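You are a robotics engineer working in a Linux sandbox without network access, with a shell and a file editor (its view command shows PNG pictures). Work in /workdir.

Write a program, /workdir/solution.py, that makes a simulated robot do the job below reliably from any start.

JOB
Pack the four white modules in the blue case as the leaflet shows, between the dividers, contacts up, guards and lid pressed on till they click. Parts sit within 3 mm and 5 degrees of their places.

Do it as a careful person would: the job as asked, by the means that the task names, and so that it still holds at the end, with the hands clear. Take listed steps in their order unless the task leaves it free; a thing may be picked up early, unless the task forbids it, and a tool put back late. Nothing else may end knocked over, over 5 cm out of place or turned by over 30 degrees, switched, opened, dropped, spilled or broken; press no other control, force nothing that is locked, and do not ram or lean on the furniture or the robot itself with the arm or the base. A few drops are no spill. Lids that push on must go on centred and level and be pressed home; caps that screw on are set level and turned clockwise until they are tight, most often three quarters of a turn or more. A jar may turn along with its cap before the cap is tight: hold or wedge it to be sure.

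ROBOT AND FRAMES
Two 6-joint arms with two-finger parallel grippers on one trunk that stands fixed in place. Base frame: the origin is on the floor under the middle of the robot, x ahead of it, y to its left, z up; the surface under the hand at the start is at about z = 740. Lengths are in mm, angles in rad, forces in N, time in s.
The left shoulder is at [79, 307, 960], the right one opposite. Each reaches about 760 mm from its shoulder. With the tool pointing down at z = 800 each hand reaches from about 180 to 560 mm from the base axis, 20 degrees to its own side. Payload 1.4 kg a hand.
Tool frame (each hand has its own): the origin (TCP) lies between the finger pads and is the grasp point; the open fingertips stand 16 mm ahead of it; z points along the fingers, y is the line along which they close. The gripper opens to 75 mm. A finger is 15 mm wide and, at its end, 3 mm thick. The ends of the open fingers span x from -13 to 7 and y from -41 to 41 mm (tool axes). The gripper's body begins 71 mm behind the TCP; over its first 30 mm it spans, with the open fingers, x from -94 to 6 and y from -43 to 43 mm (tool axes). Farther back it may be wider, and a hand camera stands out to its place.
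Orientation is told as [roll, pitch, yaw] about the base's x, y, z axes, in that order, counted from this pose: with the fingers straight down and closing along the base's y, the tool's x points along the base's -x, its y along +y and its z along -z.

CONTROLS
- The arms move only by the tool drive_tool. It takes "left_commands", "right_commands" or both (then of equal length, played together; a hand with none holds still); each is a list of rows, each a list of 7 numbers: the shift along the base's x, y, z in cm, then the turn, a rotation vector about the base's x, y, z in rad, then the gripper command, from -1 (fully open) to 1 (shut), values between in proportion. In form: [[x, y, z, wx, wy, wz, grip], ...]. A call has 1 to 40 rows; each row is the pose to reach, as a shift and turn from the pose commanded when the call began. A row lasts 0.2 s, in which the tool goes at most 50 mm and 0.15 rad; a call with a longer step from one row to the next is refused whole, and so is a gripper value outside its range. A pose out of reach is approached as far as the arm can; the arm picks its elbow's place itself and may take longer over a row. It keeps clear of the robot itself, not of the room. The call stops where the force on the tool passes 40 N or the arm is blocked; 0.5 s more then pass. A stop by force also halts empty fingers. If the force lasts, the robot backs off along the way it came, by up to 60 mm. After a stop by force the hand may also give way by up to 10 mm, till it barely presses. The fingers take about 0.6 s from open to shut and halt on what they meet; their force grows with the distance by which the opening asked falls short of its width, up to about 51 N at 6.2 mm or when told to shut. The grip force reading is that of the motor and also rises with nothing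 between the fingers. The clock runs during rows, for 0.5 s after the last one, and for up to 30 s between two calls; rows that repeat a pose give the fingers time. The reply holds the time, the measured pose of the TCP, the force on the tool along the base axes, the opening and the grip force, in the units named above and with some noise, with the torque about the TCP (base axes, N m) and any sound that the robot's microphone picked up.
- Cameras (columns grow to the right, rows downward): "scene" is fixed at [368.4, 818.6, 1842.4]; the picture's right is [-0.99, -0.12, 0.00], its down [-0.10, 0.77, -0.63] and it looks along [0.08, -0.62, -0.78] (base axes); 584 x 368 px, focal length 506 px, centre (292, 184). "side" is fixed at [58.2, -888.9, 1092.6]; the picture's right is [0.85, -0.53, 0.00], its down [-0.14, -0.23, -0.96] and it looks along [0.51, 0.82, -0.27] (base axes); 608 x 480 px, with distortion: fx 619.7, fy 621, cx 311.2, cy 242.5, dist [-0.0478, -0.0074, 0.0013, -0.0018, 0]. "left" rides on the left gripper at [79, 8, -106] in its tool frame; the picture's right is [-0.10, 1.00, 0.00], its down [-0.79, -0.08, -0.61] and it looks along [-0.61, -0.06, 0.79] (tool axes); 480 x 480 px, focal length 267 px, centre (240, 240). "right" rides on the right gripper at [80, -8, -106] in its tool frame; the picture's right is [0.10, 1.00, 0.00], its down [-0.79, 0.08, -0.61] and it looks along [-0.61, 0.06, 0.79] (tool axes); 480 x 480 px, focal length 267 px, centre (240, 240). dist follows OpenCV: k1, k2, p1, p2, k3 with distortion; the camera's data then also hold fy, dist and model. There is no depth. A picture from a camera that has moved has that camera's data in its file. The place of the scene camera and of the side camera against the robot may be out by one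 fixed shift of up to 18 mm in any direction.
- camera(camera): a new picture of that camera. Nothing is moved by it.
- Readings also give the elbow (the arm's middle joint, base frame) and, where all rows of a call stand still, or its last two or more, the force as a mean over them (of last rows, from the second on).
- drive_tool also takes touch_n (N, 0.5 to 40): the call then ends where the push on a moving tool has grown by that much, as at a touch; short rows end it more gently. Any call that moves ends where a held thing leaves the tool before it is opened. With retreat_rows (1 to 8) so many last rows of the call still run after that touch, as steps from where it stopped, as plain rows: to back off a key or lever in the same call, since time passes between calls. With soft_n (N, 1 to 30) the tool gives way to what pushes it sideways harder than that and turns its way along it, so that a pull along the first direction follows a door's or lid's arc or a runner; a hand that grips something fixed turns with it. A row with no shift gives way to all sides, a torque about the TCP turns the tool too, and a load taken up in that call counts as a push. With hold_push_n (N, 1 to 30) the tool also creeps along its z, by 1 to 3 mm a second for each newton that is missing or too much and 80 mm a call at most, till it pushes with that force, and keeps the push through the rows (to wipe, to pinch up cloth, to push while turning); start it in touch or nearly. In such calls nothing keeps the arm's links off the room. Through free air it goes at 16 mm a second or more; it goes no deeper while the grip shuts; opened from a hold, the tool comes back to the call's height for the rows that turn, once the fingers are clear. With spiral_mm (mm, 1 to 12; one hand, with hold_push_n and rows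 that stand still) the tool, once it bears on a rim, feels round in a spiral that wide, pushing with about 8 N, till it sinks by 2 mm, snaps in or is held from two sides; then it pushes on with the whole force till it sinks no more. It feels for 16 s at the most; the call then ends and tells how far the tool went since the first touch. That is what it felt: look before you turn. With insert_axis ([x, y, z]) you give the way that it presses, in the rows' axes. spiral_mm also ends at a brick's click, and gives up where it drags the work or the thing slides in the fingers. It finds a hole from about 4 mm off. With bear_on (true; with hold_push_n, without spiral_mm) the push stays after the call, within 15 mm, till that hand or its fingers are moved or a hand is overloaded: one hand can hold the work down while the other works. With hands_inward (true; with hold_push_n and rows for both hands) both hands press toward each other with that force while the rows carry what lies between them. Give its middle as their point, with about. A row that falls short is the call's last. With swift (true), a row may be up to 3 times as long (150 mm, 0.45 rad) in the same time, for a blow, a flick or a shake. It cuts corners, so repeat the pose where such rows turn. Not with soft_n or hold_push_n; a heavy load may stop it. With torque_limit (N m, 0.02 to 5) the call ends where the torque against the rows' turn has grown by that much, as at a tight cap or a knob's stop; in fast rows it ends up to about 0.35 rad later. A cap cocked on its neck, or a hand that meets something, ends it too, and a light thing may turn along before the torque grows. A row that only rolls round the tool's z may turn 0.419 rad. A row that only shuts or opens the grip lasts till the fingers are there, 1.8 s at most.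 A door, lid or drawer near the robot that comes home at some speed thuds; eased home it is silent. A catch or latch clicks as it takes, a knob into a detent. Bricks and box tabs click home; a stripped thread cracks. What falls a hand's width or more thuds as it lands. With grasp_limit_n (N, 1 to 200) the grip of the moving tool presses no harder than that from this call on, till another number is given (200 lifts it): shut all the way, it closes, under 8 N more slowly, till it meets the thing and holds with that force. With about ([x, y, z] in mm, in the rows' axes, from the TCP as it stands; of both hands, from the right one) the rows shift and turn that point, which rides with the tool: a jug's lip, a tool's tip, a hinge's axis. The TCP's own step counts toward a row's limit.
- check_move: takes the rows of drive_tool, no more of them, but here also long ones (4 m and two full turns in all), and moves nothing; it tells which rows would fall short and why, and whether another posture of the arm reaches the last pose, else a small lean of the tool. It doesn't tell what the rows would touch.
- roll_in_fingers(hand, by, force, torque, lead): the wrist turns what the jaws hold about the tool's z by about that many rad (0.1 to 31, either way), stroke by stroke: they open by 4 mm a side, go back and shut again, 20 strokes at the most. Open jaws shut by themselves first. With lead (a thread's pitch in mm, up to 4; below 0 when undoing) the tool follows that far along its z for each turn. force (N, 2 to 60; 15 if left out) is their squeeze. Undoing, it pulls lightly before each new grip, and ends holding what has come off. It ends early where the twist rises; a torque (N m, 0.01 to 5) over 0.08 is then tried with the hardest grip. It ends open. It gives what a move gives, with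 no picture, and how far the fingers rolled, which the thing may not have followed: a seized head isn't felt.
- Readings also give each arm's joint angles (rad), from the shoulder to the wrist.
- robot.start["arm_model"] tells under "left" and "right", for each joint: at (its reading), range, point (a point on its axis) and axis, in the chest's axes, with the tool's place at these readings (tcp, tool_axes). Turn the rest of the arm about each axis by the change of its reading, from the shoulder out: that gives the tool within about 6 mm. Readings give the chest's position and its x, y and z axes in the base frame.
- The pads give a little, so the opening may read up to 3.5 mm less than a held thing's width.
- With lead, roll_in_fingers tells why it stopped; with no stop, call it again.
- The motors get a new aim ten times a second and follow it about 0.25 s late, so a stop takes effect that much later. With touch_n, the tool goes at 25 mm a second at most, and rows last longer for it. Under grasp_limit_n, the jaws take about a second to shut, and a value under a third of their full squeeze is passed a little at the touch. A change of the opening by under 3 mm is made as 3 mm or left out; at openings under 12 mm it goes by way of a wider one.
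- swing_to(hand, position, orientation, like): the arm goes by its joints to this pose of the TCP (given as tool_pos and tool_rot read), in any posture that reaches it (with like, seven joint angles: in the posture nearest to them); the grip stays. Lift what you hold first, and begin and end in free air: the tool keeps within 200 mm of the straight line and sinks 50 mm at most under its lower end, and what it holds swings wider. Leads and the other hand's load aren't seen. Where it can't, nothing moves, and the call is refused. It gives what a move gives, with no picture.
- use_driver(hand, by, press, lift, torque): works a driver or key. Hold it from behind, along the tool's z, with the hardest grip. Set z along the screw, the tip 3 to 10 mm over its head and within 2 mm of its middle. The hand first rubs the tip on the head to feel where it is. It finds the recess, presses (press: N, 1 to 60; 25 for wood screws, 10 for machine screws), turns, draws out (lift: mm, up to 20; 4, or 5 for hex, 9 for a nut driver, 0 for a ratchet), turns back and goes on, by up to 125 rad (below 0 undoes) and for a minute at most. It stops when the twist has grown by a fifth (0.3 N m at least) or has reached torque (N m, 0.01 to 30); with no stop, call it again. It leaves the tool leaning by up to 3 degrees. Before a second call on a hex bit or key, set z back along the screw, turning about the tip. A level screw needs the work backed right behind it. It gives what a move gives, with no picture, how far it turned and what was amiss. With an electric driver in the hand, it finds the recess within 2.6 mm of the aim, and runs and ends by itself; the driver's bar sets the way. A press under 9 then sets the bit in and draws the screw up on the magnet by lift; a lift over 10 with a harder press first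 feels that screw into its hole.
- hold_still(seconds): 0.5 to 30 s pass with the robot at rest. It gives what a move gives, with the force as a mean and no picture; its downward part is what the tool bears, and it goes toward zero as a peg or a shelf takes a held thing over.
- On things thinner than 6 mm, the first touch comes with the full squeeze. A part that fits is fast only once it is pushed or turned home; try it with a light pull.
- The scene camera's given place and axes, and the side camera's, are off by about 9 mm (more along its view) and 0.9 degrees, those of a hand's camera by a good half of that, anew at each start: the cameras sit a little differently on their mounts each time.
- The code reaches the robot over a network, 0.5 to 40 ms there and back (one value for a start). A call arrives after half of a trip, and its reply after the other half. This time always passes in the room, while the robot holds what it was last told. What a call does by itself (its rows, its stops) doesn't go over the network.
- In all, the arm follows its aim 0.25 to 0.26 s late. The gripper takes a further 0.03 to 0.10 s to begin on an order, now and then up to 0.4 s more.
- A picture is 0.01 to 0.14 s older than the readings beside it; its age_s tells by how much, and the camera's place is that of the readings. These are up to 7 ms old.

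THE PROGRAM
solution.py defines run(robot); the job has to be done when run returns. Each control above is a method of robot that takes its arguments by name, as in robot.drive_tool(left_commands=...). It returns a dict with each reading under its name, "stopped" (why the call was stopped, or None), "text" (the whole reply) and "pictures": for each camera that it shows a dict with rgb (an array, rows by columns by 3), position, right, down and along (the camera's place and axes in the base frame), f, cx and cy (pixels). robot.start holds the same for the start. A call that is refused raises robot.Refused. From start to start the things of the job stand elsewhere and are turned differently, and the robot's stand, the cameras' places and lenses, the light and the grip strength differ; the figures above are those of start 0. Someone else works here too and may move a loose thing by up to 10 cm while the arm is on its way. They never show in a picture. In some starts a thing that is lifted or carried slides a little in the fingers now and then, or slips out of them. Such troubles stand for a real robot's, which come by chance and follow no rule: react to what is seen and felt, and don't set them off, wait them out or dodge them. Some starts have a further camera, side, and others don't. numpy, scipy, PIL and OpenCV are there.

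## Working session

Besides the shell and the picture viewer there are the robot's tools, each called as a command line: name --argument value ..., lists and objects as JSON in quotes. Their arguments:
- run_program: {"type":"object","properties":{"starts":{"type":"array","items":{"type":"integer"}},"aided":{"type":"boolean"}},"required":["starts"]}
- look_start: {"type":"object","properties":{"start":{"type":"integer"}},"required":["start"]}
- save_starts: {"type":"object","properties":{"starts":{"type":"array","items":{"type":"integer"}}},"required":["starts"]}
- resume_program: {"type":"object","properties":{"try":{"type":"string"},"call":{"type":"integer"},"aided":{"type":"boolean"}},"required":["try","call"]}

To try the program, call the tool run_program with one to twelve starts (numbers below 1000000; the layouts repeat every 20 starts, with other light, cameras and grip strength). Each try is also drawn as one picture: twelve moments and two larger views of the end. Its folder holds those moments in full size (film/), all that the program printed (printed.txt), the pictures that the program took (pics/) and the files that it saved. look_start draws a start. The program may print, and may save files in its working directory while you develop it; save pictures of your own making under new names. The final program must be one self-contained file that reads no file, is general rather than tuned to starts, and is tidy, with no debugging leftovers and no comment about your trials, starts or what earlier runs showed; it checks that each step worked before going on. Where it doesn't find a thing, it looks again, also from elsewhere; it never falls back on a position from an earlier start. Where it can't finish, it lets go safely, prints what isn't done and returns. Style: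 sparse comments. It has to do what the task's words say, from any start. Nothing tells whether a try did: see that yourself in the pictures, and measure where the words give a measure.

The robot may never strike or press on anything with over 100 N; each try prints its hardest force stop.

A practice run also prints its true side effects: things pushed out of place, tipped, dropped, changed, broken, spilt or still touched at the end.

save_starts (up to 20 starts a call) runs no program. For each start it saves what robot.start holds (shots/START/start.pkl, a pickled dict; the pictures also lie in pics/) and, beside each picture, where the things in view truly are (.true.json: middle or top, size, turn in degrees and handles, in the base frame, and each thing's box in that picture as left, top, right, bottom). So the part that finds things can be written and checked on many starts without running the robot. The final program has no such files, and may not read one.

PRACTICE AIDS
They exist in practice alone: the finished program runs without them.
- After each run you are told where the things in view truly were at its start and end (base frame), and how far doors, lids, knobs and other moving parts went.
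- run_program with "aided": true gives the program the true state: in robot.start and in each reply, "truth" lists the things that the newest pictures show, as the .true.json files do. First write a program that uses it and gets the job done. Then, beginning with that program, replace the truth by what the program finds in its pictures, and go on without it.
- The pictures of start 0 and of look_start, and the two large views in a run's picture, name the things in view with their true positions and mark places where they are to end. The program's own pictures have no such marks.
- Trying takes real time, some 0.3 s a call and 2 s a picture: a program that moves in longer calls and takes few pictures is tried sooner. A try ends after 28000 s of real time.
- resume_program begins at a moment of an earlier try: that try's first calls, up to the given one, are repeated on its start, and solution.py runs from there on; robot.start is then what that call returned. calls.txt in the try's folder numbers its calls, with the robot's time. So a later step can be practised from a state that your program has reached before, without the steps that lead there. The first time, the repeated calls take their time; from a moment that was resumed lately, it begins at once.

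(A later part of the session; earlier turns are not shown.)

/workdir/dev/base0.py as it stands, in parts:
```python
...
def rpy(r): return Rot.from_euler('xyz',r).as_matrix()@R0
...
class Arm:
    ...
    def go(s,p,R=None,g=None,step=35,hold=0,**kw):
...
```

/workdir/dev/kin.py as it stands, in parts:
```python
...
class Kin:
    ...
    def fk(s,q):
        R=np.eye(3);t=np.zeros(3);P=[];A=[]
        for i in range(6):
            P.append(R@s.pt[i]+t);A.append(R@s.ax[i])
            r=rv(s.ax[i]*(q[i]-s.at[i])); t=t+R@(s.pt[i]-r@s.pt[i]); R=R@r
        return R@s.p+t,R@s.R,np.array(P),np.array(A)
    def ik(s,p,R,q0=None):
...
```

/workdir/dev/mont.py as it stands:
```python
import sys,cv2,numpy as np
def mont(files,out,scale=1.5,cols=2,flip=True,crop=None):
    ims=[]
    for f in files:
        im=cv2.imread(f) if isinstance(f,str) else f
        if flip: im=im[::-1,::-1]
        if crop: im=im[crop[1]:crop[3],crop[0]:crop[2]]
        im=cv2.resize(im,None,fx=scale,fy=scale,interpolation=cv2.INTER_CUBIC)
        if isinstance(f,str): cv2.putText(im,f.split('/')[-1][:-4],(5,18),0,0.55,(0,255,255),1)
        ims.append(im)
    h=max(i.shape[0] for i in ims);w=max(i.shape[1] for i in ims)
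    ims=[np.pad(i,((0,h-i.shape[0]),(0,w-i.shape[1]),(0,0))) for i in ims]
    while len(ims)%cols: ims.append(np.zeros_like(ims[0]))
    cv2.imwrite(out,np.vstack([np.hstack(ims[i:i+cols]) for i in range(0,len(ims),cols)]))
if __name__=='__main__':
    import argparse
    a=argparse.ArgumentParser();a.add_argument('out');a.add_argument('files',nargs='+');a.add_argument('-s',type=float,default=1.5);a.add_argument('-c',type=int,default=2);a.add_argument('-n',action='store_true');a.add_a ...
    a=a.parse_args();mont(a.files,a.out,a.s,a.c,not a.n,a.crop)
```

View /workdir/view/a.png

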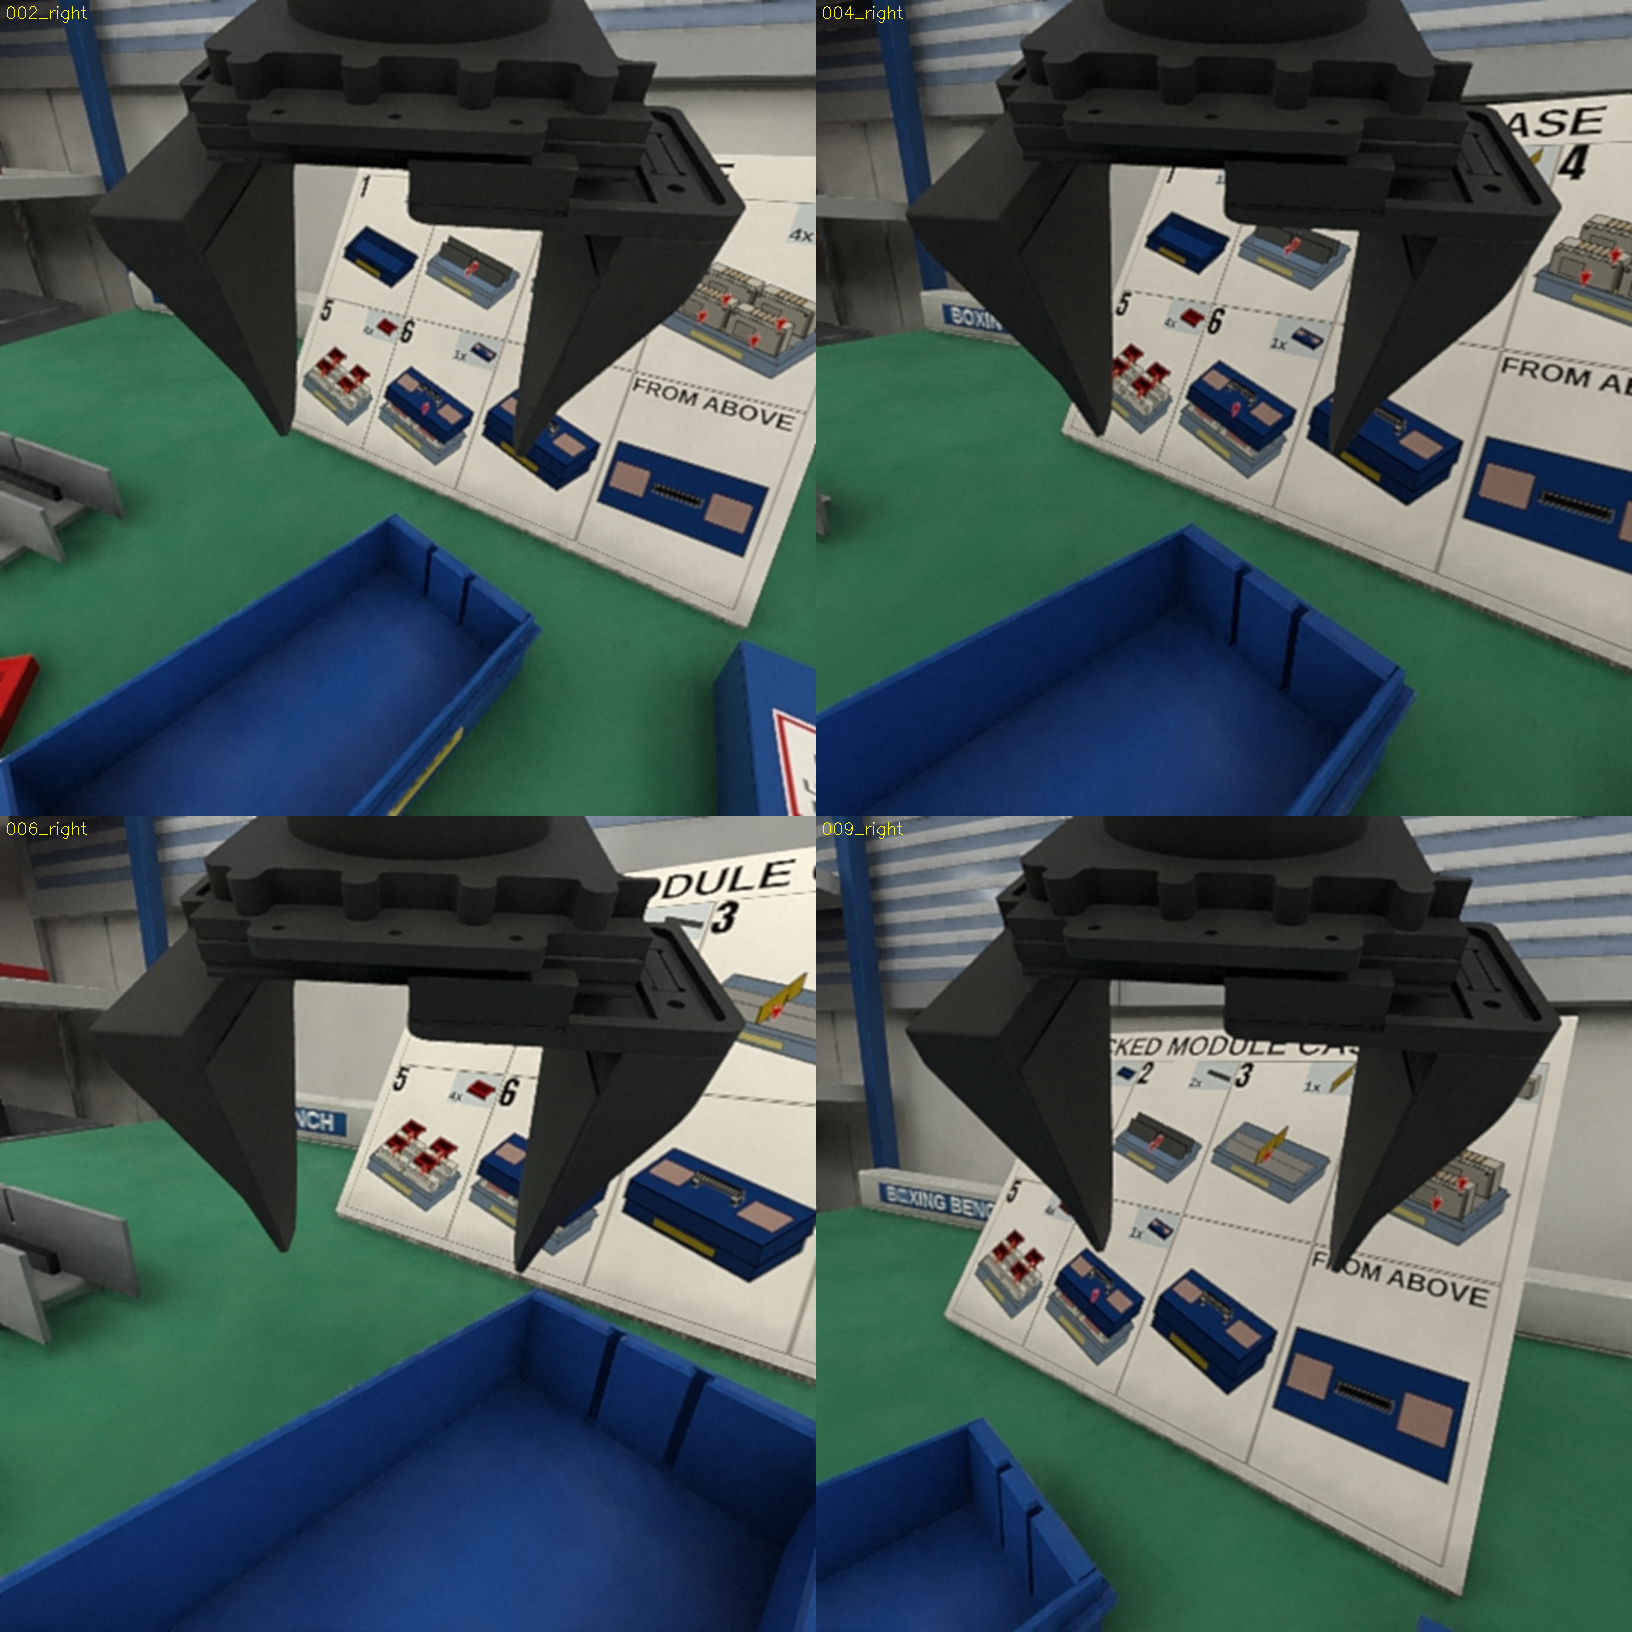

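```bash
cd /workdir; P=runs/003_start0/pics; python3 dev/mont.py view/a.png $P/011_right.png $P/013_right.png $P/019_right.png $P/021_right.png $P/024_left.png $P/026_left.png $P/028_left.png $P/032_left.png $P/035_left.png -s 1.4 -c 3 --crop 0 100 480 480
```

```text
(no output)
```

View /workdir/view/a.png

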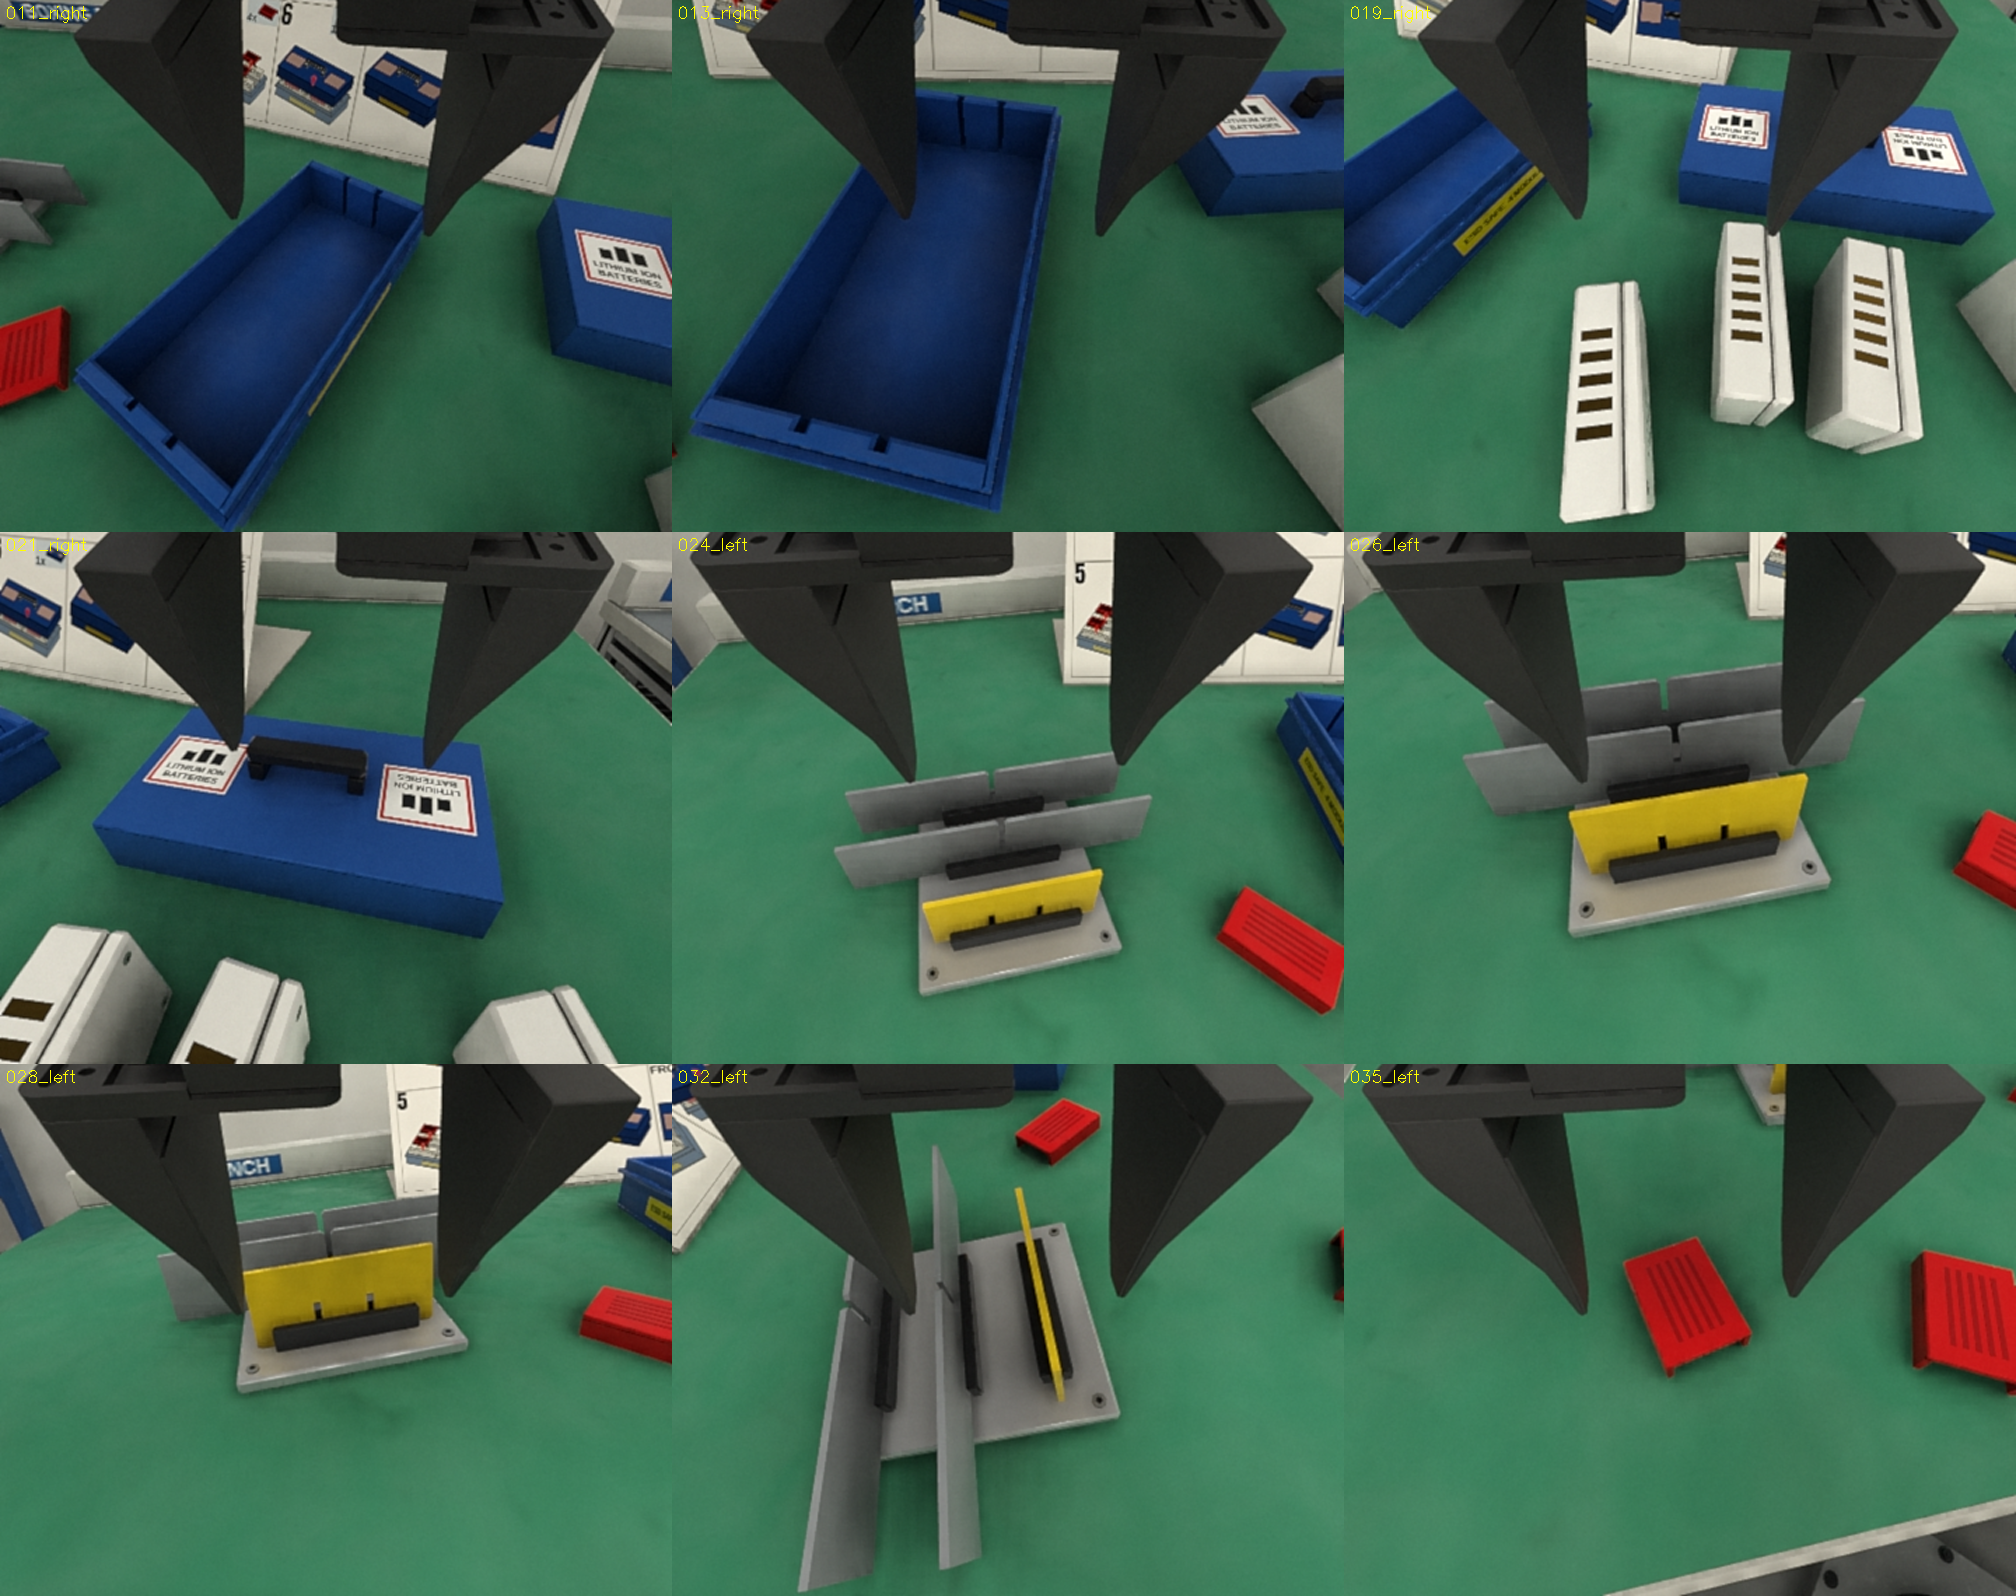

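```bash
cd /workdir; P=runs/003_start0/pics; python3 - <<'EOF'
import cv2,numpy as np
P='runs/003_start0/pics/'
def c(f,x,y,w,h,s,g=1.):
    im=cv2.imread(P+f)[::-1,::-1][y:y+h,x:x+w]
    im=np.clip(255*(im/255.)**g,0,255).astype(np.uint8)
    return cv2.resize(im,None,fx=s,fy=s,interpolation=cv2.INTER_NEAREST)
a=c('013_right.png',0,360,250,110,5,.6)
b=np.hstack([c('026_left.png',150,180,125,100,5,.7),c('035_left.png',185,210,125,100,5,.7)])
cv2.imwrite('view/a.png',np.vstack([a,b]))
EOF
```

```text
(no output)
```

View /workdir/view/a.png

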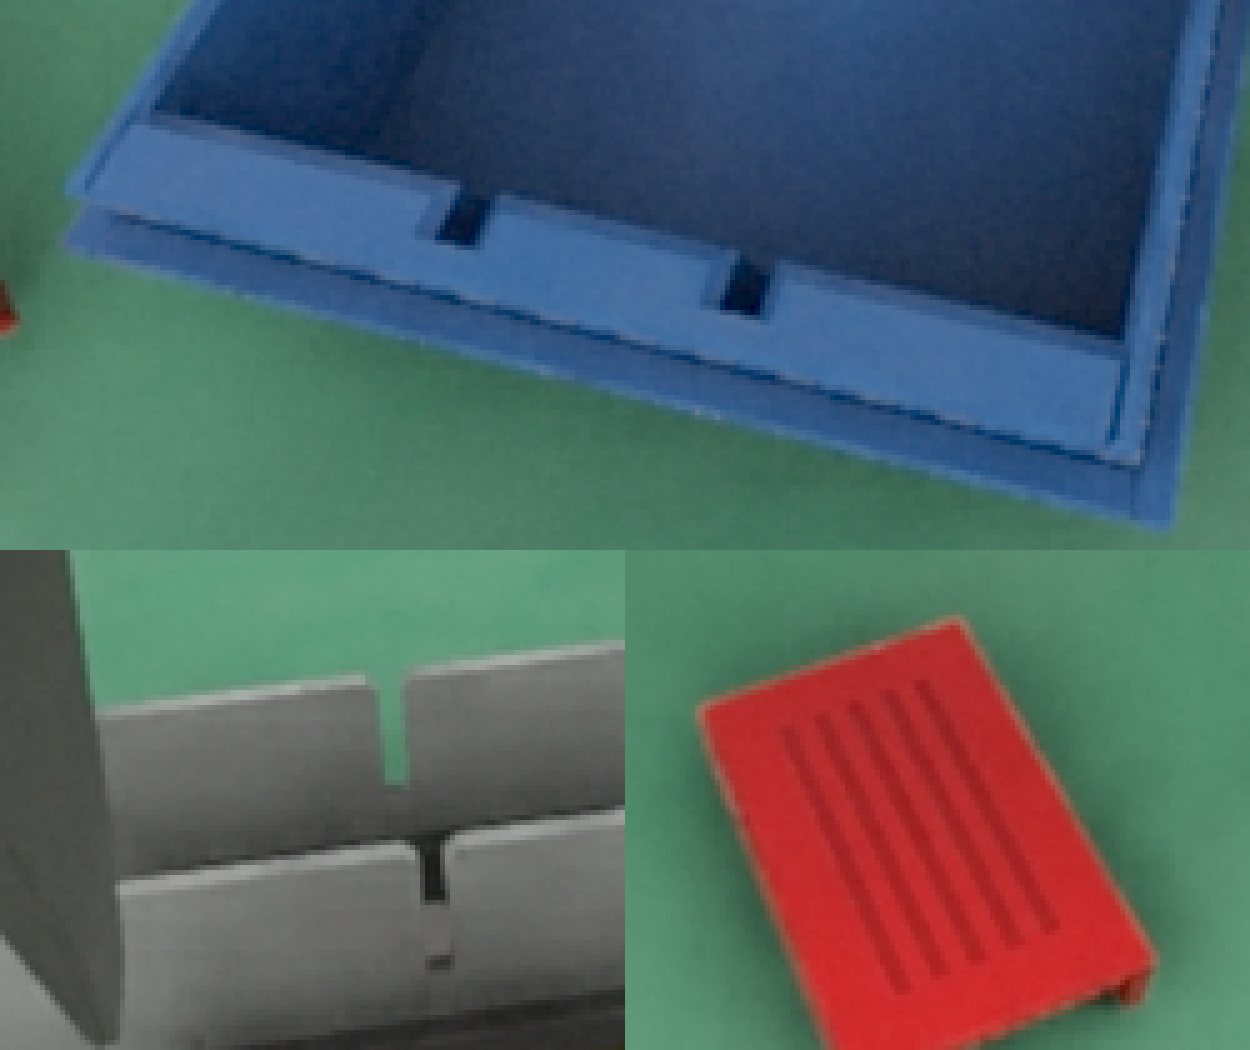

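```bash
cd /workdir; cat dev/base0.py > solution.py; sed -n '/^class Kin/,/^if __name__/p' dev/kin.py | head -n -1 >> solution.py; cat >> solution.py <<'EOF'
def run(robot):
    log=[]
    for side,sg in (('right',-1),('left',1)):
        A=Arm(robot,side);K=Kin(robot.start,side)
        A.p,A.R=K.p.copy(),K.R.copy()
        def goq(q,tag,**kw):
            p,R,_,_=K.fk(q); r=A.go(p,R,**kw)
            log.append((side,tag,q.copy(),{k:v for k,v in r.items() if k not in('pictures',)}))
        q0,e=K.ik(np.array([430,sg*150,900.]),rpy([0,0,-sg*.3]))
        goq(q0,'go')
        for j in range(6):
            amp=[.04,.04,.04,.08,.08,.08][j]
            for a in list(np.linspace(0,1,9))[1:]+list(np.linspace(1,-1,17))[1:]+list(np.linspace(-1,0,9))[1:]:
                q=q0.copy();q[j]+=amp*a
                goq(q,f'j{j}')
        for k in range(3):
            r=robot.hold_still(seconds=3); log.append((side,'hold',q0,r))
        goq(K.at,'back')
        if side=='left': break
    pickle.dump((robot.start,log),open('log.pkl','wb'))
EOF
```

```text
(no output)
```

run_program --starts '[0,1]' --aided true

```text
start 0: the program ran to its end; ended at 318 s after 394 calls; force stops 0; side effects: none; picture: runs/004_start0/film.png
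truly, at the start (base frame, mm): transit case middle [572.0, -127.0, 764.0], turned -23.0 degrees; long divider middle [595.0, 180.0, 771.0], turned -90.0 degrees; long divider middle [640.0, 180.0, 771.0], turned -90.0 degrees; cross divider middle [550.0, 180.0, 771.0], turned -90.0 degrees; white module middle [418.0, -283.0, 772.0], turned 10.0 degrees; white module middle [461.0, -351.0, 772.0], turned -2.0 degrees; white module middle [453.0, -411.0, 772.0], turned -12.0 degrees; white module middle [453.0, -525.0, 772.0], turned 14.0 degrees; contact guard middle [510.0, 27.0, 746.0], turned 35.0 degrees; contact guard middle [407.0, 44.0, 746.0], turned 127.0 degrees; contact guard middle [370.0, 199.0, 746.0], turned -29.0 degrees; contact guard middle [401.0, 320.0, 746.0], turned 12.0 degrees; case lid middle [612.0, -422.0, 773.0], turned -97.0 degrees
truly, at the end (base frame, mm): transit case middle [572.0, -127.0, 764.0], turned -23.0 degrees; long divider middle [595.0, 180.0, 771.0], turned -90.0 degrees; long divider middle [640.0, 180.0, 771.0], turned -90.0 degrees; cross divider middle [550.0, 180.0, 771.0], turned -90.0 degrees; white module middle [418.0, -283.0, 772.0], turned 10.0 degrees; white module middle [461.0, -351.0, 772.0], turned -2.0 degrees; white module middle [453.0, -411.0, 772.0], turned -12.0 degrees; white module middle [453.0, -525.0, 772.0], turned 14.0 degrees; contact guard middle [510.0, 27.0, 746.0], turned 35.0 degrees; contact guard middle [407.0, 44.0, 746.0], turned 127.0 degrees; contact guard middle [370.0, 199.0, 746.0], turned -29.0 degrees; contact guard middle [401.0, 320.0, 746.0], turned 12.0 degrees; case lid middle [612.0, -422.0, 773.0], turned -97.0 degrees
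429.627 148.733 899.999] err [-0.027 -1.133  2.801] [-0.381 -0.312  0.744] F [-2.5, 0.5, -0.7] w 75.0 None []
left cmd [429.746 149.157 899.999] err [-0.246 -1.557  2.801] [-0.383 -0.308  0.858] F [-3.1, 0.8, -1.2] w 75.0 None []
left cmd [429.87  149.58  899.999] err [-0.07  -1.58   2.801] [-0.418 -0.415  0.915] F [-2.2, 1.2, -0.6] w 75.0 None []
left cmd [429.997 150.001 899.999] err [ 0.003 -1.301  3.101] [-0.39  -0.301  0.858] F [-2.4, 1.2, 0.1] w 75.0 None []
left cmd [430.129 150.421 899.999] err [ 0.071 -1.521  3.101] [-0.427 -0.406  0.744] F [0.2, -0.7, 0.1] w 75.0 None []
left cmd [430.266 150.84  899.999] err [-0.066 -1.14   3.001] [-0.396 -0.292  0.801] F [-2.5, 0.5, -1.1] w 75.0 None []
left cmd [430.406 151.257 899.999] err [-0.306 -1.457  3.001] [-0.398 -0.289  0.916] F [-2.4, 1.4, -0.2] w 75.0 None []
left cmd [430.551 151.673 899.999] err [ 0.049 -1.273  2.801] [-0.402 -0.284  0.572] F [-2.2, 0.2, 0.6] w 75.0 None []
left cmd [430.699 152.087 899.999] err [-0.099 -0.987  2.801] [-0.405 -0.28   0.629] F [-3.0, 1.6, -0.7] w 75.0 None []
left cmd [430.852 152.5   899.999] err [-0.052 -1.8    2.801] [-0.339 -0.424  0.859] F [-0.1, -0.6, 0.6] w 75.0 None []
left cmd [431.009 152.911 899.999] err [-0.109 -1.411  2.801] [-0.41  -0.273  0.858] F [-1.7, 0.9, 0.1] w 75.0 None []
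left cmd [431.17  153.321 899.999] err [-0.17  -1.521  2.701] [-0.327 -0.363  0.859] F [-0.3, 1.3, -0.3] w 75.0 None []
left cmd [431.009 152.911 899.999] err [ 0.091 -1.211  2.701] [-0.379 -0.344  0.171] F [0.2, -0.5, 0.6] w 75.0 None []
left cmd [430.852 152.5   899.999] err [-0.052 -1.1    2.701] [-0.41  -0.273 -0.288] F [-2.2, 0.5, 0.0] w 75.0 None []
left cmd [430.699 152.087 899.999] err [ 0.301 -0.987  2.801] [-0.34  -0.423 -0.459] F [0.0, -0.2, 0.5] w 75.0 None []
left cmd [430.551 151.673 899.999] err [ 0.149 -0.873  2.801] [-0.405 -0.28  -0.517] F [-0.8, 1.1, -1.1] w 75.0 None []
left cmd [430.406 151.257 899.999] err [ 0.594 -0.657  2.601] [-0.332 -0.43  -0.574] F [3.3, -1.1, 1.0] w 75.0 None []
left cmd [430.266 150.84  899.999] err [ 0.234 -0.64   2.501] [-0.399 -0.288 -0.574] F [-1.8, 0.6, -0.2] w 75.0 None []
left cmd [430.129 150.421 899.999] err [ 0.271 -1.121  2.601] [-0.378 -0.418 -0.631] F [-0.2, -0.2, 0.2] w 75.0 None []
left cmd [429.997 150.001 899.999] err [-0.397 -0.301  2.701] [-0.376 -0.241 -0.688] F [-3.8, 1.7, -0.7] w 75.0 None []
left cmd [298.462 403.981 964.2  ] err [ 5.838  1.419 -2.9  ] [ 0.004 -0.475  1.449] F [1.8, 1.3, 1.2] w 75.0 None []

start 1: the program ran to its end; ended at 312 s after 394 calls; force stops 0; side effects: none; picture: runs/004_start1/film.png
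truly, at the start (base frame, mm): transit case middle [585.0, -105.0, 764.0], turned -152.0 degrees; long divider middle [595.0, 180.0, 771.0], turned -90.0 degrees; long divider middle [640.0, 180.0, 771.0], turned -90.0 degrees; cross divider middle [550.0, 180.0, 771.0], turned -90.0 degrees; white module middle [389.0, -211.0, 772.0], turned 7.0 degrees; white module middle [439.0, -289.0, 772.0], turned 3.0 degrees; white module middle [417.0, -394.0, 772.0], turned -6.0 degrees; white module middle [445.0, -466.0, 772.0], turned 26.0 degrees; contact guard middle [384.0, -20.0, 746.0], turned -27.0 degrees; contact guard middle [373.0, 119.0, 746.0], turned -115.0 degrees; contact guard middle [454.0, 205.0, 746.0], turned 10.0 degrees; contact guard middle [355.0, 236.0, 746.0], turned -11.0 degrees; case lid middle [602.0, -377.0, 773.0], turned -93.0 degrees
truly, at the end (base frame, mm): transit case middle [585.0, -105.0, 764.0], turned -152.0 degrees; long divider middle [595.0, 180.0, 771.0], turned -90.0 degrees; long divider middle [640.0, 180.0, 771.0], turned -90.0 degrees; cross divider middle [550.0, 180.0, 771.0], turned -90.0 degrees; white module middle [389.0, -211.0, 772.0], turned 7.0 degrees; white module middle [439.0, -289.0, 772.0], turned 3.0 degrees; white module middle [417.0, -394.0, 772.0], turned -6.0 degrees; white module middle [445.0, -466.0, 772.0], turned 26.0 degrees; contact guard middle [384.0, -20.0, 746.0], turned -27.0 degrees; contact guard middle [373.0, 119.0, 746.0], turned -115.0 degrees; contact guard middle [454.0, 205.0, 746.0], turned 10.0 degrees; contact guard middle [355.0, 236.0, 746.0], turned -11.0 degrees; case lid middle [602.0, -377.0, 773.0], turned -93.0 degrees
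.623 148.734 899.998] err [-1.323 -1.034  1.102] [-0.387  0.105  0.859] F [-2.0, 0.7, -0.2] w 75.0 None []
left cmd [429.743 149.158 899.998] err [-1.443 -1.358  1.102] [-0.386  0.109  0.859] F [-1.5, 0.4, -0.6] w 75.0 None []
left cmd [429.868 149.58  899.998] err [-1.268 -0.98   1.302] [-0.417  0.003  0.802] F [-2.2, 0.0, -0.5] w 75.0 None []
left cmd [429.996 150.001 899.998] err [-1.296 -0.901  1.302] [-0.4    0.062  0.802] F [-1.7, 1.5, -2.3] w 75.0 None []
left cmd [430.129 150.421 899.998] err [-1.329 -0.921  1.002] [-0.416  0.011  0.859] F [-1.3, -0.1, -0.4] w 75.0 None []
left cmd [430.266 150.84  899.998] err [-1.366 -0.94   1.002] [-0.416  0.016  0.859] F [-1.6, -0.1, 0.1] w 75.0 None []
left cmd [430.408 151.257 899.998] err [-1.308 -1.257  1.202] [-0.416  0.021  0.63 ] F [-1.0, 0.2, 0.5] w 75.0 None []
left cmd [430.553 151.673 899.998] err [-1.253 -1.273  1.302] [-0.416  0.025  0.687] F [0.8, -0.7, -0.1] w 75.0 None []
left cmd [430.703 152.087 899.998] err [-1.003 -1.187  1.302] [-0.416  0.028  0.859] F [0.9, -0.5, -0.4] w 75.0 None []
left cmd [430.856 152.5   899.998] err [-1.056 -1.1    1.202] [-0.415  0.032  0.916] F [-1.3, 1.1, -1.1] w 75.0 None []
left cmd [431.014 152.911 899.998] err [-1.214 -1.011  1.402] [-0.415  0.037  0.573] F [-1.8, 0.8, -0.4] w 75.0 None []
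left cmd [431.176 153.321 899.998] err [-1.276 -1.021  1.402] [-0.394  0.095  0.687] F [-0.9, 1.3, -1.0] w 75.0 None []
left cmd [431.014 152.911 899.998] err [-1.114 -0.711  1.402] [-0.394  0.093  0.114] F [-2.0, 0.8, -1.0] w 75.0 None []
left cmd [430.856 152.5   899.998] err [-1.056 -0.7    1.402] [-0.415  0.037 -0.401] F [-0.9, 0.8, -0.5] w 75.0 None []
left cmd [430.703 152.087 899.998] err [-0.803 -0.087  1.402] [-0.415  0.033 -0.573] F [-1.1, 0.7, -0.6] w 75.0 None []
left cmd [430.553 151.673 899.998] err [-0.853 -0.473  1.202] [-0.416  0.029 -0.631] F [-1.8, 0.6, -0.8] w 75.0 None []
left cmd [430.408 151.257 899.998] err [-0.908 -0.557  1.202] [-0.454 -0.083 -0.688] F [1.6, -0.6, 0.5] w 75.0 None []
left cmd [430.266 150.84  899.998] err [-0.966 -0.64   1.202] [-0.416  0.021 -0.688] F [0.7, -0.9, 1.1] w 75.0 None []
left cmd [430.129 150.421 899.998] err [-0.929 -0.621  1.202] [-0.416  0.017 -0.631] F [0.3, -0.2, 0.7] w 75.0 None []
left cmd [429.996 150.001 899.998] err [-0.896 -0.501  1.102] [-0.416  0.013 -0.631] F [2.0, 0.5, 0.8] w 75.0 None []
left cmd [291.266 415.384 963.6  ] err [ 5.234 -0.484 -2.8  ] [-0.048 -0.38   1.244] F [2.6, 2.2, 0.6] w 75.0 None []
```

```bash
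ls /workdir/runs
```

```text
002_start1
003_start0
004_start0
004_start1
```

```bash
cd /workdir; cat > dev/plot.py <<'EOF'
import cv2,numpy as np
COL=[(200,60,0),(0,0,220),(0,150,0),(160,0,160),(0,150,200),(90,90,90),(200,160,0)]
def plot(series,title='',w=330,h=250,line=True):
    im=np.full((h,w,3),255,np.uint8)
    X=np.concatenate([np.asarray(s[0],float) for s in series]);Y=np.concatenate([np.asarray(s[1],float) for s in series])
    x0,x1,y0,y1=X.min(),X.max()+1e-9,Y.min(),Y.max()+1e-9
    f=lambda x,y:(int(45+(w-55)*(x-x0)/(x1-x0)),int(h-20-(h-40)*(y-y0)/(y1-y0)))
    if y0<0<y1: cv2.line(im,f(x0,0),f(x1,0),(210,210,210))
    if x0<0<x1: cv2.line(im,f(0,y0),f(0,y1),(210,210,210))
    for k,(x,y) in enumerate(series):
        P=[f(a,b) for a,b in zip(x,y)]
        for i,p in enumerate(P):
            cv2.circle(im,p,2,COL[k%7],-1)
            if i and line: cv2.line(im,P[i-1],p,COL[k%7],1,cv2.LINE_AA)
    t=lambda s,p:cv2.putText(im,s,p,0,.38,(0,0,0),1,cv2.LINE_AA)
    t(title,(50,12));t('%.3g'%y1,(0,24));t('%.3g'%y0,(0,h-20));t('%.3g'%x0,(40,h-5));t('%.3g'%x1,(w-40,h-5))
    return im
def grid(ims,cols,out):
    ims=list(ims)
    while len(ims)%cols: ims.append(np.zeros_like(ims[0]))
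    cv2.imwrite(out,np.vstack([np.hstack(ims[i:i+cols]) for i in range(0,len(ims),cols)]))
EOF
cat > dev/an1.py <<'EOF'
import sys;sys.path.insert(0,'dev')
from kin import *;from plot import *
np.set_printoptions(precision=4,suppress=True,linewidth=150)
ims=[];ims2=[]
D={}
for run in ['004_start0','004_start1']:
    st,log=pickle.load(open(f'runs/{run}/log.pkl','rb'))
    for side in ['right','left']:
        K=Kin(st,side);rows=[]
        for s,tag,q,r in log:
            if s!=side: continue
            qm=np.array(r[side+'_joint angles'])[[0,1,3,4,5,6]]
            p,R,P,A=K.fk(qm)
            J=np.vstack([np.cross(A,p-P).T/1000,A.T]);tau=J.T@np.r_[r[side+'_force'],r[side+'_moment']]
            rows.append((tag,q,qm,tau,p-r[side+'_tool_pos']))
            if tag=='hold': print(run,side,'hold',qm-q,tau)
        D[run,side]=rows
        print(np.mean([r[4] for r in rows],0),np.std([r[4] for r in rows],0))
for j in range(6):
    S=[];T=[]
    for k,rows in D.items():
        rr=[r for r in rows if r[0]==f'j{j}']
        S.append(([1000*(r[1][j]-rows[0][1][j]) for r in rr],[1000*(r[2][j]-r[1][j]) for r in rr]))
        T.append(([1000*(r[2][j]-r[1][j]) for r in rows],[r[3][j] for r in rows]))
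    ims.append(plot(S,f'j{j} err vs cmd mrad'));ims2.append(plot(T,f'j{j} tau vs err',line=False))
grid(ims+ims2,3,'view/a.png')
print(log[-2][3]['text'])
EOF
python3 dev/an1.py
```

```text
004_start0 right hold [-0.0019 -0.0063  0.0045 -0.0007 -0.0069 -0.0105] [-0.1001  0.4303  0.6303  0.3964  0.0393 -0.0831]
004_start0 right hold [-0.0019 -0.0063  0.0045 -0.0007 -0.0069 -0.0105] [-0.4027  0.0544  0.306   0.3083  0.1533 -0.059 ]
004_start0 right hold [-0.0019 -0.0063  0.0045 -0.0007 -0.0069 -0.0105] [ 0.2794  0.2195  0.4685  0.3639 -0.1574 -0.0184]
[-0.0715 -0.1625 -0.0659] [0.25   0.2733 0.2948]
004_start0 left hold [ 0.0006 -0.0055 -0.0011  0.003  -0.0038 -0.0108] [-0.1152  0.2152  0.8981  0.8083  0.0018 -0.0352]
004_start0 left hold [ 0.0006 -0.0055 -0.0021  0.003  -0.0038 -0.0108] [-0.0383  0.1687  0.8612  0.7981  0.0527 -0.0713]
004_start0 left hold [ 0.0006 -0.0055 -0.0021  0.003  -0.0038 -0.0108] [-0.0438  0.536   0.7994  0.4548  0.0076 -0.0239]
[ 0.0834 -0.072   0.0538] [0.2241 0.2427 0.2785]
004_start1 right hold [-0.0004 -0.0031 -0.0016  0.0002 -0.0067 -0.0119] [-0.2034  0.1773  0.5106  0.4522  0.0855 -0.0611]
004_start1 right hold [-0.0004 -0.0031 -0.0016  0.0002 -0.0067 -0.0119] [ 0.2081  0.0022  0.4009  0.4433 -0.0604 -0.0936]
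004_start1 right hold [-0.0004 -0.0031 -0.0016  0.0002 -0.0067 -0.0119] [-0.0322  0.0499  0.4327  0.4231  0.048  -0.0763]
[-0.0247 -0.3092  0.1245] [0.2257 0.2779 0.2911]
004_start1 left hold [ 0.0006 -0.0049  0.0046 -0.0013 -0.0067 -0.0087] [-0.166  -0.1691 -0.1927 -0.056   0.0558 -0.0715]
004_start1 left hold [ 0.0006 -0.0049  0.0046 -0.0013 -0.0067 -0.0087] [ 0.2147 -0.5156 -0.4828 -0.1637 -0.1197  0.0158]
004_start1 left hold [ 0.0006 -0.0049  0.0046 -0.0013 -0.0067 -0.0087] [ 0.007   0.219  -0.1004 -0.2292 -0.0202 -0.0065]
[ 0.1458 -0.1959  0.0193] [0.2098 0.3156 0.2513]
time_s: 309.6
left_tool_pos: [428.8, 149.5, 900.8]
left_tool_rot: [-0.007, -0.002, -0.309]
left_force: [1.0, -0.4, -0.6]
left_mean force: [0.9, -0.19, 0.43]
left_moment: [0.0, 0.06, -0.01]
left_gripper_width: 75.0
left_finger_force: 0.2
left_joint angles: [0.377, 0.702, 0.0, 1.19, 1.248, 1.564, 0.068]
left_elbow: [236.9, 230.0, 1161.8]
right_tool_pos: [225.1, -506.3, 1028.6]
right_tool_rot: [-0.013, -0.005, -0.014]
right_force: [-0.1, 0.7, -0.2]
right_mean force: [-0.17, 0.39, -0.24]
right_moment: [-0.05, -0.01, -0.03]
right_gripper_width: 75.0
right_finger_force: 0.1
right_joint angles: [-0.777, 0.087, 0.0, 1.539, 1.503, 1.576, -0.763]
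right_elbow: [91.0, -330.1, 1222.9]
chest position: [0.1, -0.1, 960.1]
chest axes: [[1.0, 0.0, 0.0], [0.0, 1.0, 0.0], [0.0, 0.0, 1.0]]
```

View /workdir/view/a.png

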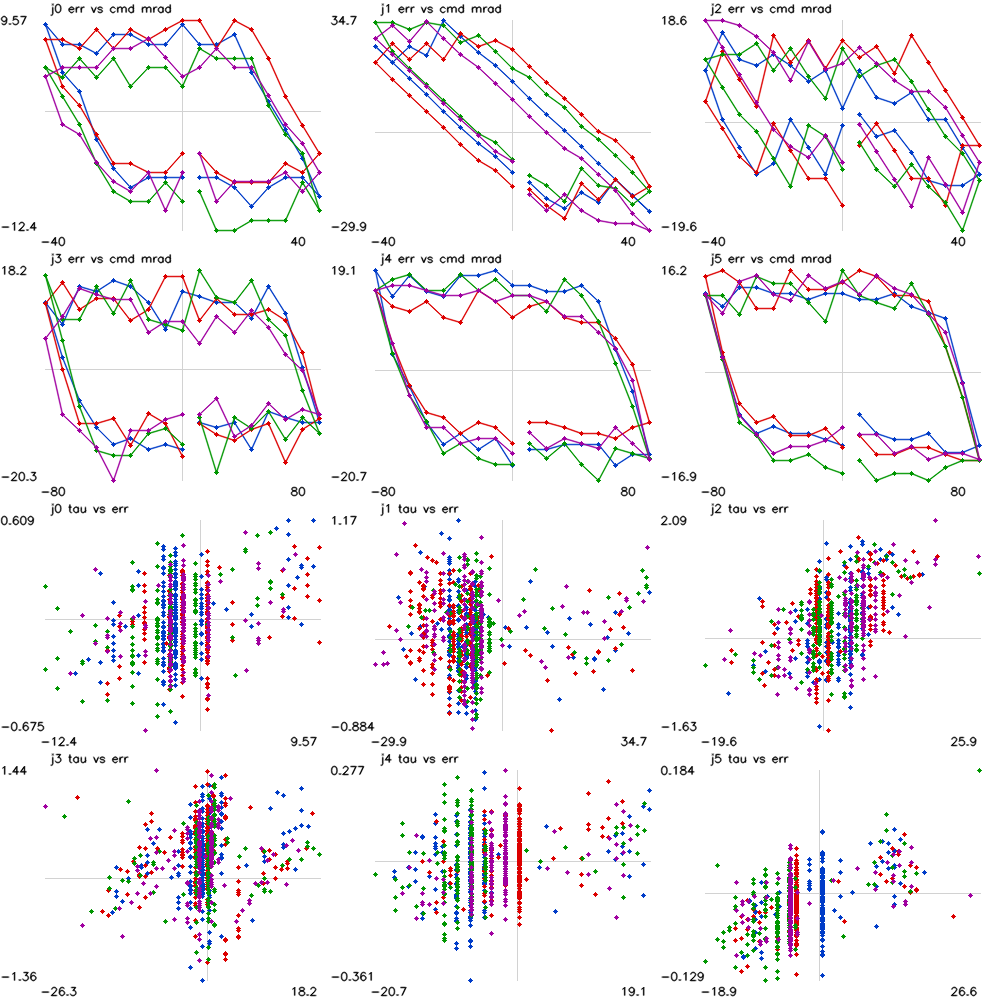

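```bash
cd /workdir; cat > dev/base1.py <<'EOF'
import numpy as np, pickle, os, sys, time
from scipy.spatial.transform import Rotation as Rot
np.set_printoptions(precision=3,suppress=True,linewidth=150)
R0=np.diag([-1.,1,-1])
def rv(v): return Rot.from_rotvec(v).as_matrix()
def rpy(r): return Rot.from_euler('xyz',r).as_matrix()@R0
def logR(R): return Rot.from_matrix(R).as_rotvec()
LOG=[]
EOF
sed -n '/^class Kin/,/^if __name__/p' dev/kin.py | head -n -1 >> dev/base1.py
cat >> dev/base1.py <<'EOF'
class Arm:
    def __init__(s,robot,side):
        s.r=robot;s.side=side;s.last=robot.start;s.K=Kin(robot.start,side)
        s.qc=s.K.at.copy();s.g=-1;s.tag=''
    @property
    def q(s):
        r=s.last;q=np.array(r[s.side+'_joint angles'])[[0,1,3,4,5,6]]
        p,R,P,A=s.K.fk(q)
        J=np.cross(A,p-P).T; E=np.cross(A,P[2]-P).T;E[:,2:]=0
        M=np.vstack([np.eye(6)/3e-4,J/.1,E/.1,A.T/4e-4])
        b=np.r_[np.zeros(6),(r[s.side+'_tool_pos']-p)/.1,(r[s.side+'_elbow']-P[2])/.1,logR(rpy(r[s.side+'_tool_rot'])@R.T)/4e-4]
        return q+np.linalg.lstsq(M,b,rcond=None)[0]
    def play(s,Q,g=None,**kw):
        s.g=s.g if g is None else g
        p0,R0_,_,_=s.K.fk(s.qc);rows=[]
        for q in Q:
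            p,R,_,_=s.K.fk(q);rows.append([float(x) for x in (*((p-p0)/10),*logR(R@R0_.T),s.g)])
        before=s.q,s.qc
        s.last=s.r.drive_tool(**{s.side+'_commands':rows},**kw)
        s.qc=np.array(Q[-1])
        LOG.append(dict(side=s.side,tag=s.tag,q0=before[0],c0=before[1],Q=np.array(Q),q=s.q,r={k:v for k,v in s.last.items() if k!='pictures'}))
        return s.last
    def goq(s,q,hold=0,**kw):
        a,A,_,_=s.K.fk(s.qc);b,B,_,_=s.K.fk(q)
        n=max(1,int(np.ceil(max(np.linalg.norm(a-b)/35,np.linalg.norm(logR(A@B.T))/.11,np.abs(q-s.qc).max()/.12))))
        return s.play([s.qc+(q-s.qc)*k/n for k in range(1,n+1)]+[q]*hold,**kw)
    def go(s,p,R,**kw):
        q,e=s.K.ik(np.array(p,float),R,s.qc)
        if e>1 or q[2]<.36: print('unreachable',p,e,q);return False
        s.goq(q,**kw);return True
    def pic(s,name=None):
        r=s.r.camera(camera=s.side);s.last=r
        LOG.append(dict(side=s.side,tag='pic',name=name or s.tag,q=s.q,c0=s.qc,r=r))
        return r
def lean(a,yaw=0,head=0): return rv([0,0,head])@rv([0,-np.radians(a),0])@rv([0,0,yaw-head])@R0
def dump(robot): pickle.dump((robot.start,LOG),open('log.pkl','wb'))
EOF
cat dev/base1.py > solution.py; cat >> solution.py <<'EOF'
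def run(robot):
    A=Arm(robot,'right');K=A.K;rng=np.random.default_rng(0)
    A.go([430,-200,880.],rpy([0,0,.3]));q0=A.qc.copy()
    sg=np.array([1,1,1,-1,1,1.])
    A.goq(q0-.05*sg);A.goq(q0)
    A.tag='fine'
    for k in range(1,50): A.play([q0+k*.001*sg])
    A.tag='x'; A.goq(q0-.05*sg);A.goq(q0);A.tag='step10'
    for k in range(1,12): A.play([q0+k*.01*sg])
    A.tag='x'; A.goq(q0-.05*sg);A.goq(q0);A.tag='step20'
    for k in range(1,7): A.play([q0+k*.02*sg])
    A.tag='x'; A.goq(q0)
    for k in range(12):
        A.tag='x';A.goq(q0-.06*sg);A.tag='rep';A.play([q0-.06*sg*(1-f) for f in (.33,.66,1)])
    for k in range(20):
        A.tag='dither';q=q0+rng.normal(0,.01,6);d=np.array([.012,.035,.022,.02,.02,.02])*sg
        A.play([q+d*f*(-1)**i for i,f in enumerate(np.linspace(1.6,0,12))])
    for k in range(60):
        A.tag='pulse';q=A.q;d=np.array([.007,.025,.012,.013,.015,.013])*rng.choice([-1,1],6)*rng.uniform(.8,2.4,6)
        d-=(q-q0)*.0
        A.play([q+d,q])
    A.tag='check'
    r=robot.check_move(right_commands=[[30,0,0,0,0,0,-1],[60,0,0,0,0,0,-1]]);print(r['text'],r.keys())
    r=robot.check_move(right_commands=[[0,0,0,0,0,0,-1]]);print(r['text'])
    dump(robot)
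EOF
```

```text
(no output)
```

run_program --starts '[11]' --aided true

```text
start 11: the program crashed; ended at 82 s after 99 calls; force stops 0; side effects: none; picture: runs/005_start11/film.png
truly, at the start (base frame, mm): transit case middle [465.0, -310.0, 764.0], turned -88.0 degrees; long divider middle [495.0, -20.0, 771.0], turned -90.0 degrees; long divider middle [540.0, -20.0, 771.0], turned -90.0 degrees; cross divider middle [450.0, -20.0, 771.0], turned -90.0 degrees; white module middle [271.0, -339.0, 772.0], turned 32.0 degrees; white module middle [435.0, -534.0, 772.0], turned 10.0 degrees; white module middle [294.0, -576.0, 772.0], turned 7.0 degrees; white module middle [328.0, -657.0, 772.0], turned -13.0 degrees; contact guard middle [341.0, -176.0, 746.0], turned -3.0 degrees; contact guard middle [318.0, -105.0, 746.0], turned 19.0 degrees; contact guard middle [303.0, 21.0, 746.0], turned -8.0 degrees; contact guard middle [304.0, 98.0, 746.0], turned -20.0 degrees; case lid middle [615.0, -581.0, 773.0], turned -111.0 degrees
truly, at the end (base frame, mm): transit case middle [465.0, -310.0, 764.0], turned -88.0 degrees; long divider middle [495.0, -20.0, 771.0], turned -90.0 degrees; long divider middle [540.0, -20.0, 771.0], turned -90.0 degrees; cross divider middle [450.0, -20.0, 771.0], turned -90.0 degrees; white module middle [271.0, -339.0, 772.0], turned 32.0 degrees; white module middle [435.0, -534.0, 772.0], turned 10.0 degrees; white module middle [294.0, -576.0, 772.0], turned 7.0 degrees; white module middle [328.0, -657.0, 772.0], turned -13.0 degrees; contact guard middle [341.0, -176.0, 746.0], turned -3.0 degrees; contact guard middle [318.0, -105.0, 746.0], turned 19.0 degrees; contact guard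 middle [303.0, 21.0, 746.0], turned -8.0 degrees; contact guard middle [304.0, 98.0, 746.0], turned -20.0 degrees; case lid middle [615.0, -581.0, 773.0], turned -111.0 degrees; leaflet middle [756.0, -208.0, 873.0], turned -107.0 degrees
Traceback (most recent call last):
  File "solution.py", line 85, in run
    A.play([q+d*f*(-1)**i for i,f in enumerate(np.linspace(1.6,0,12))])
    ~~~~~~^^^^^^^^^^^^^^^^^^^^^^^^^^^^^^^^^^^^^^^^^^^^^^^^^^^^^^^^^^^^^
  File "solution.py", line 51, in play
    s.last=s.r.drive_tool(**{s.side+'_commands':rows},**kw)
           ~~~~~~~~~~~~~~^^^^^^^^^^^^^^^^^^^^^^^^^^^^^^^^^^
Refused: row 2 steps farther than a row can; nothing moved
```

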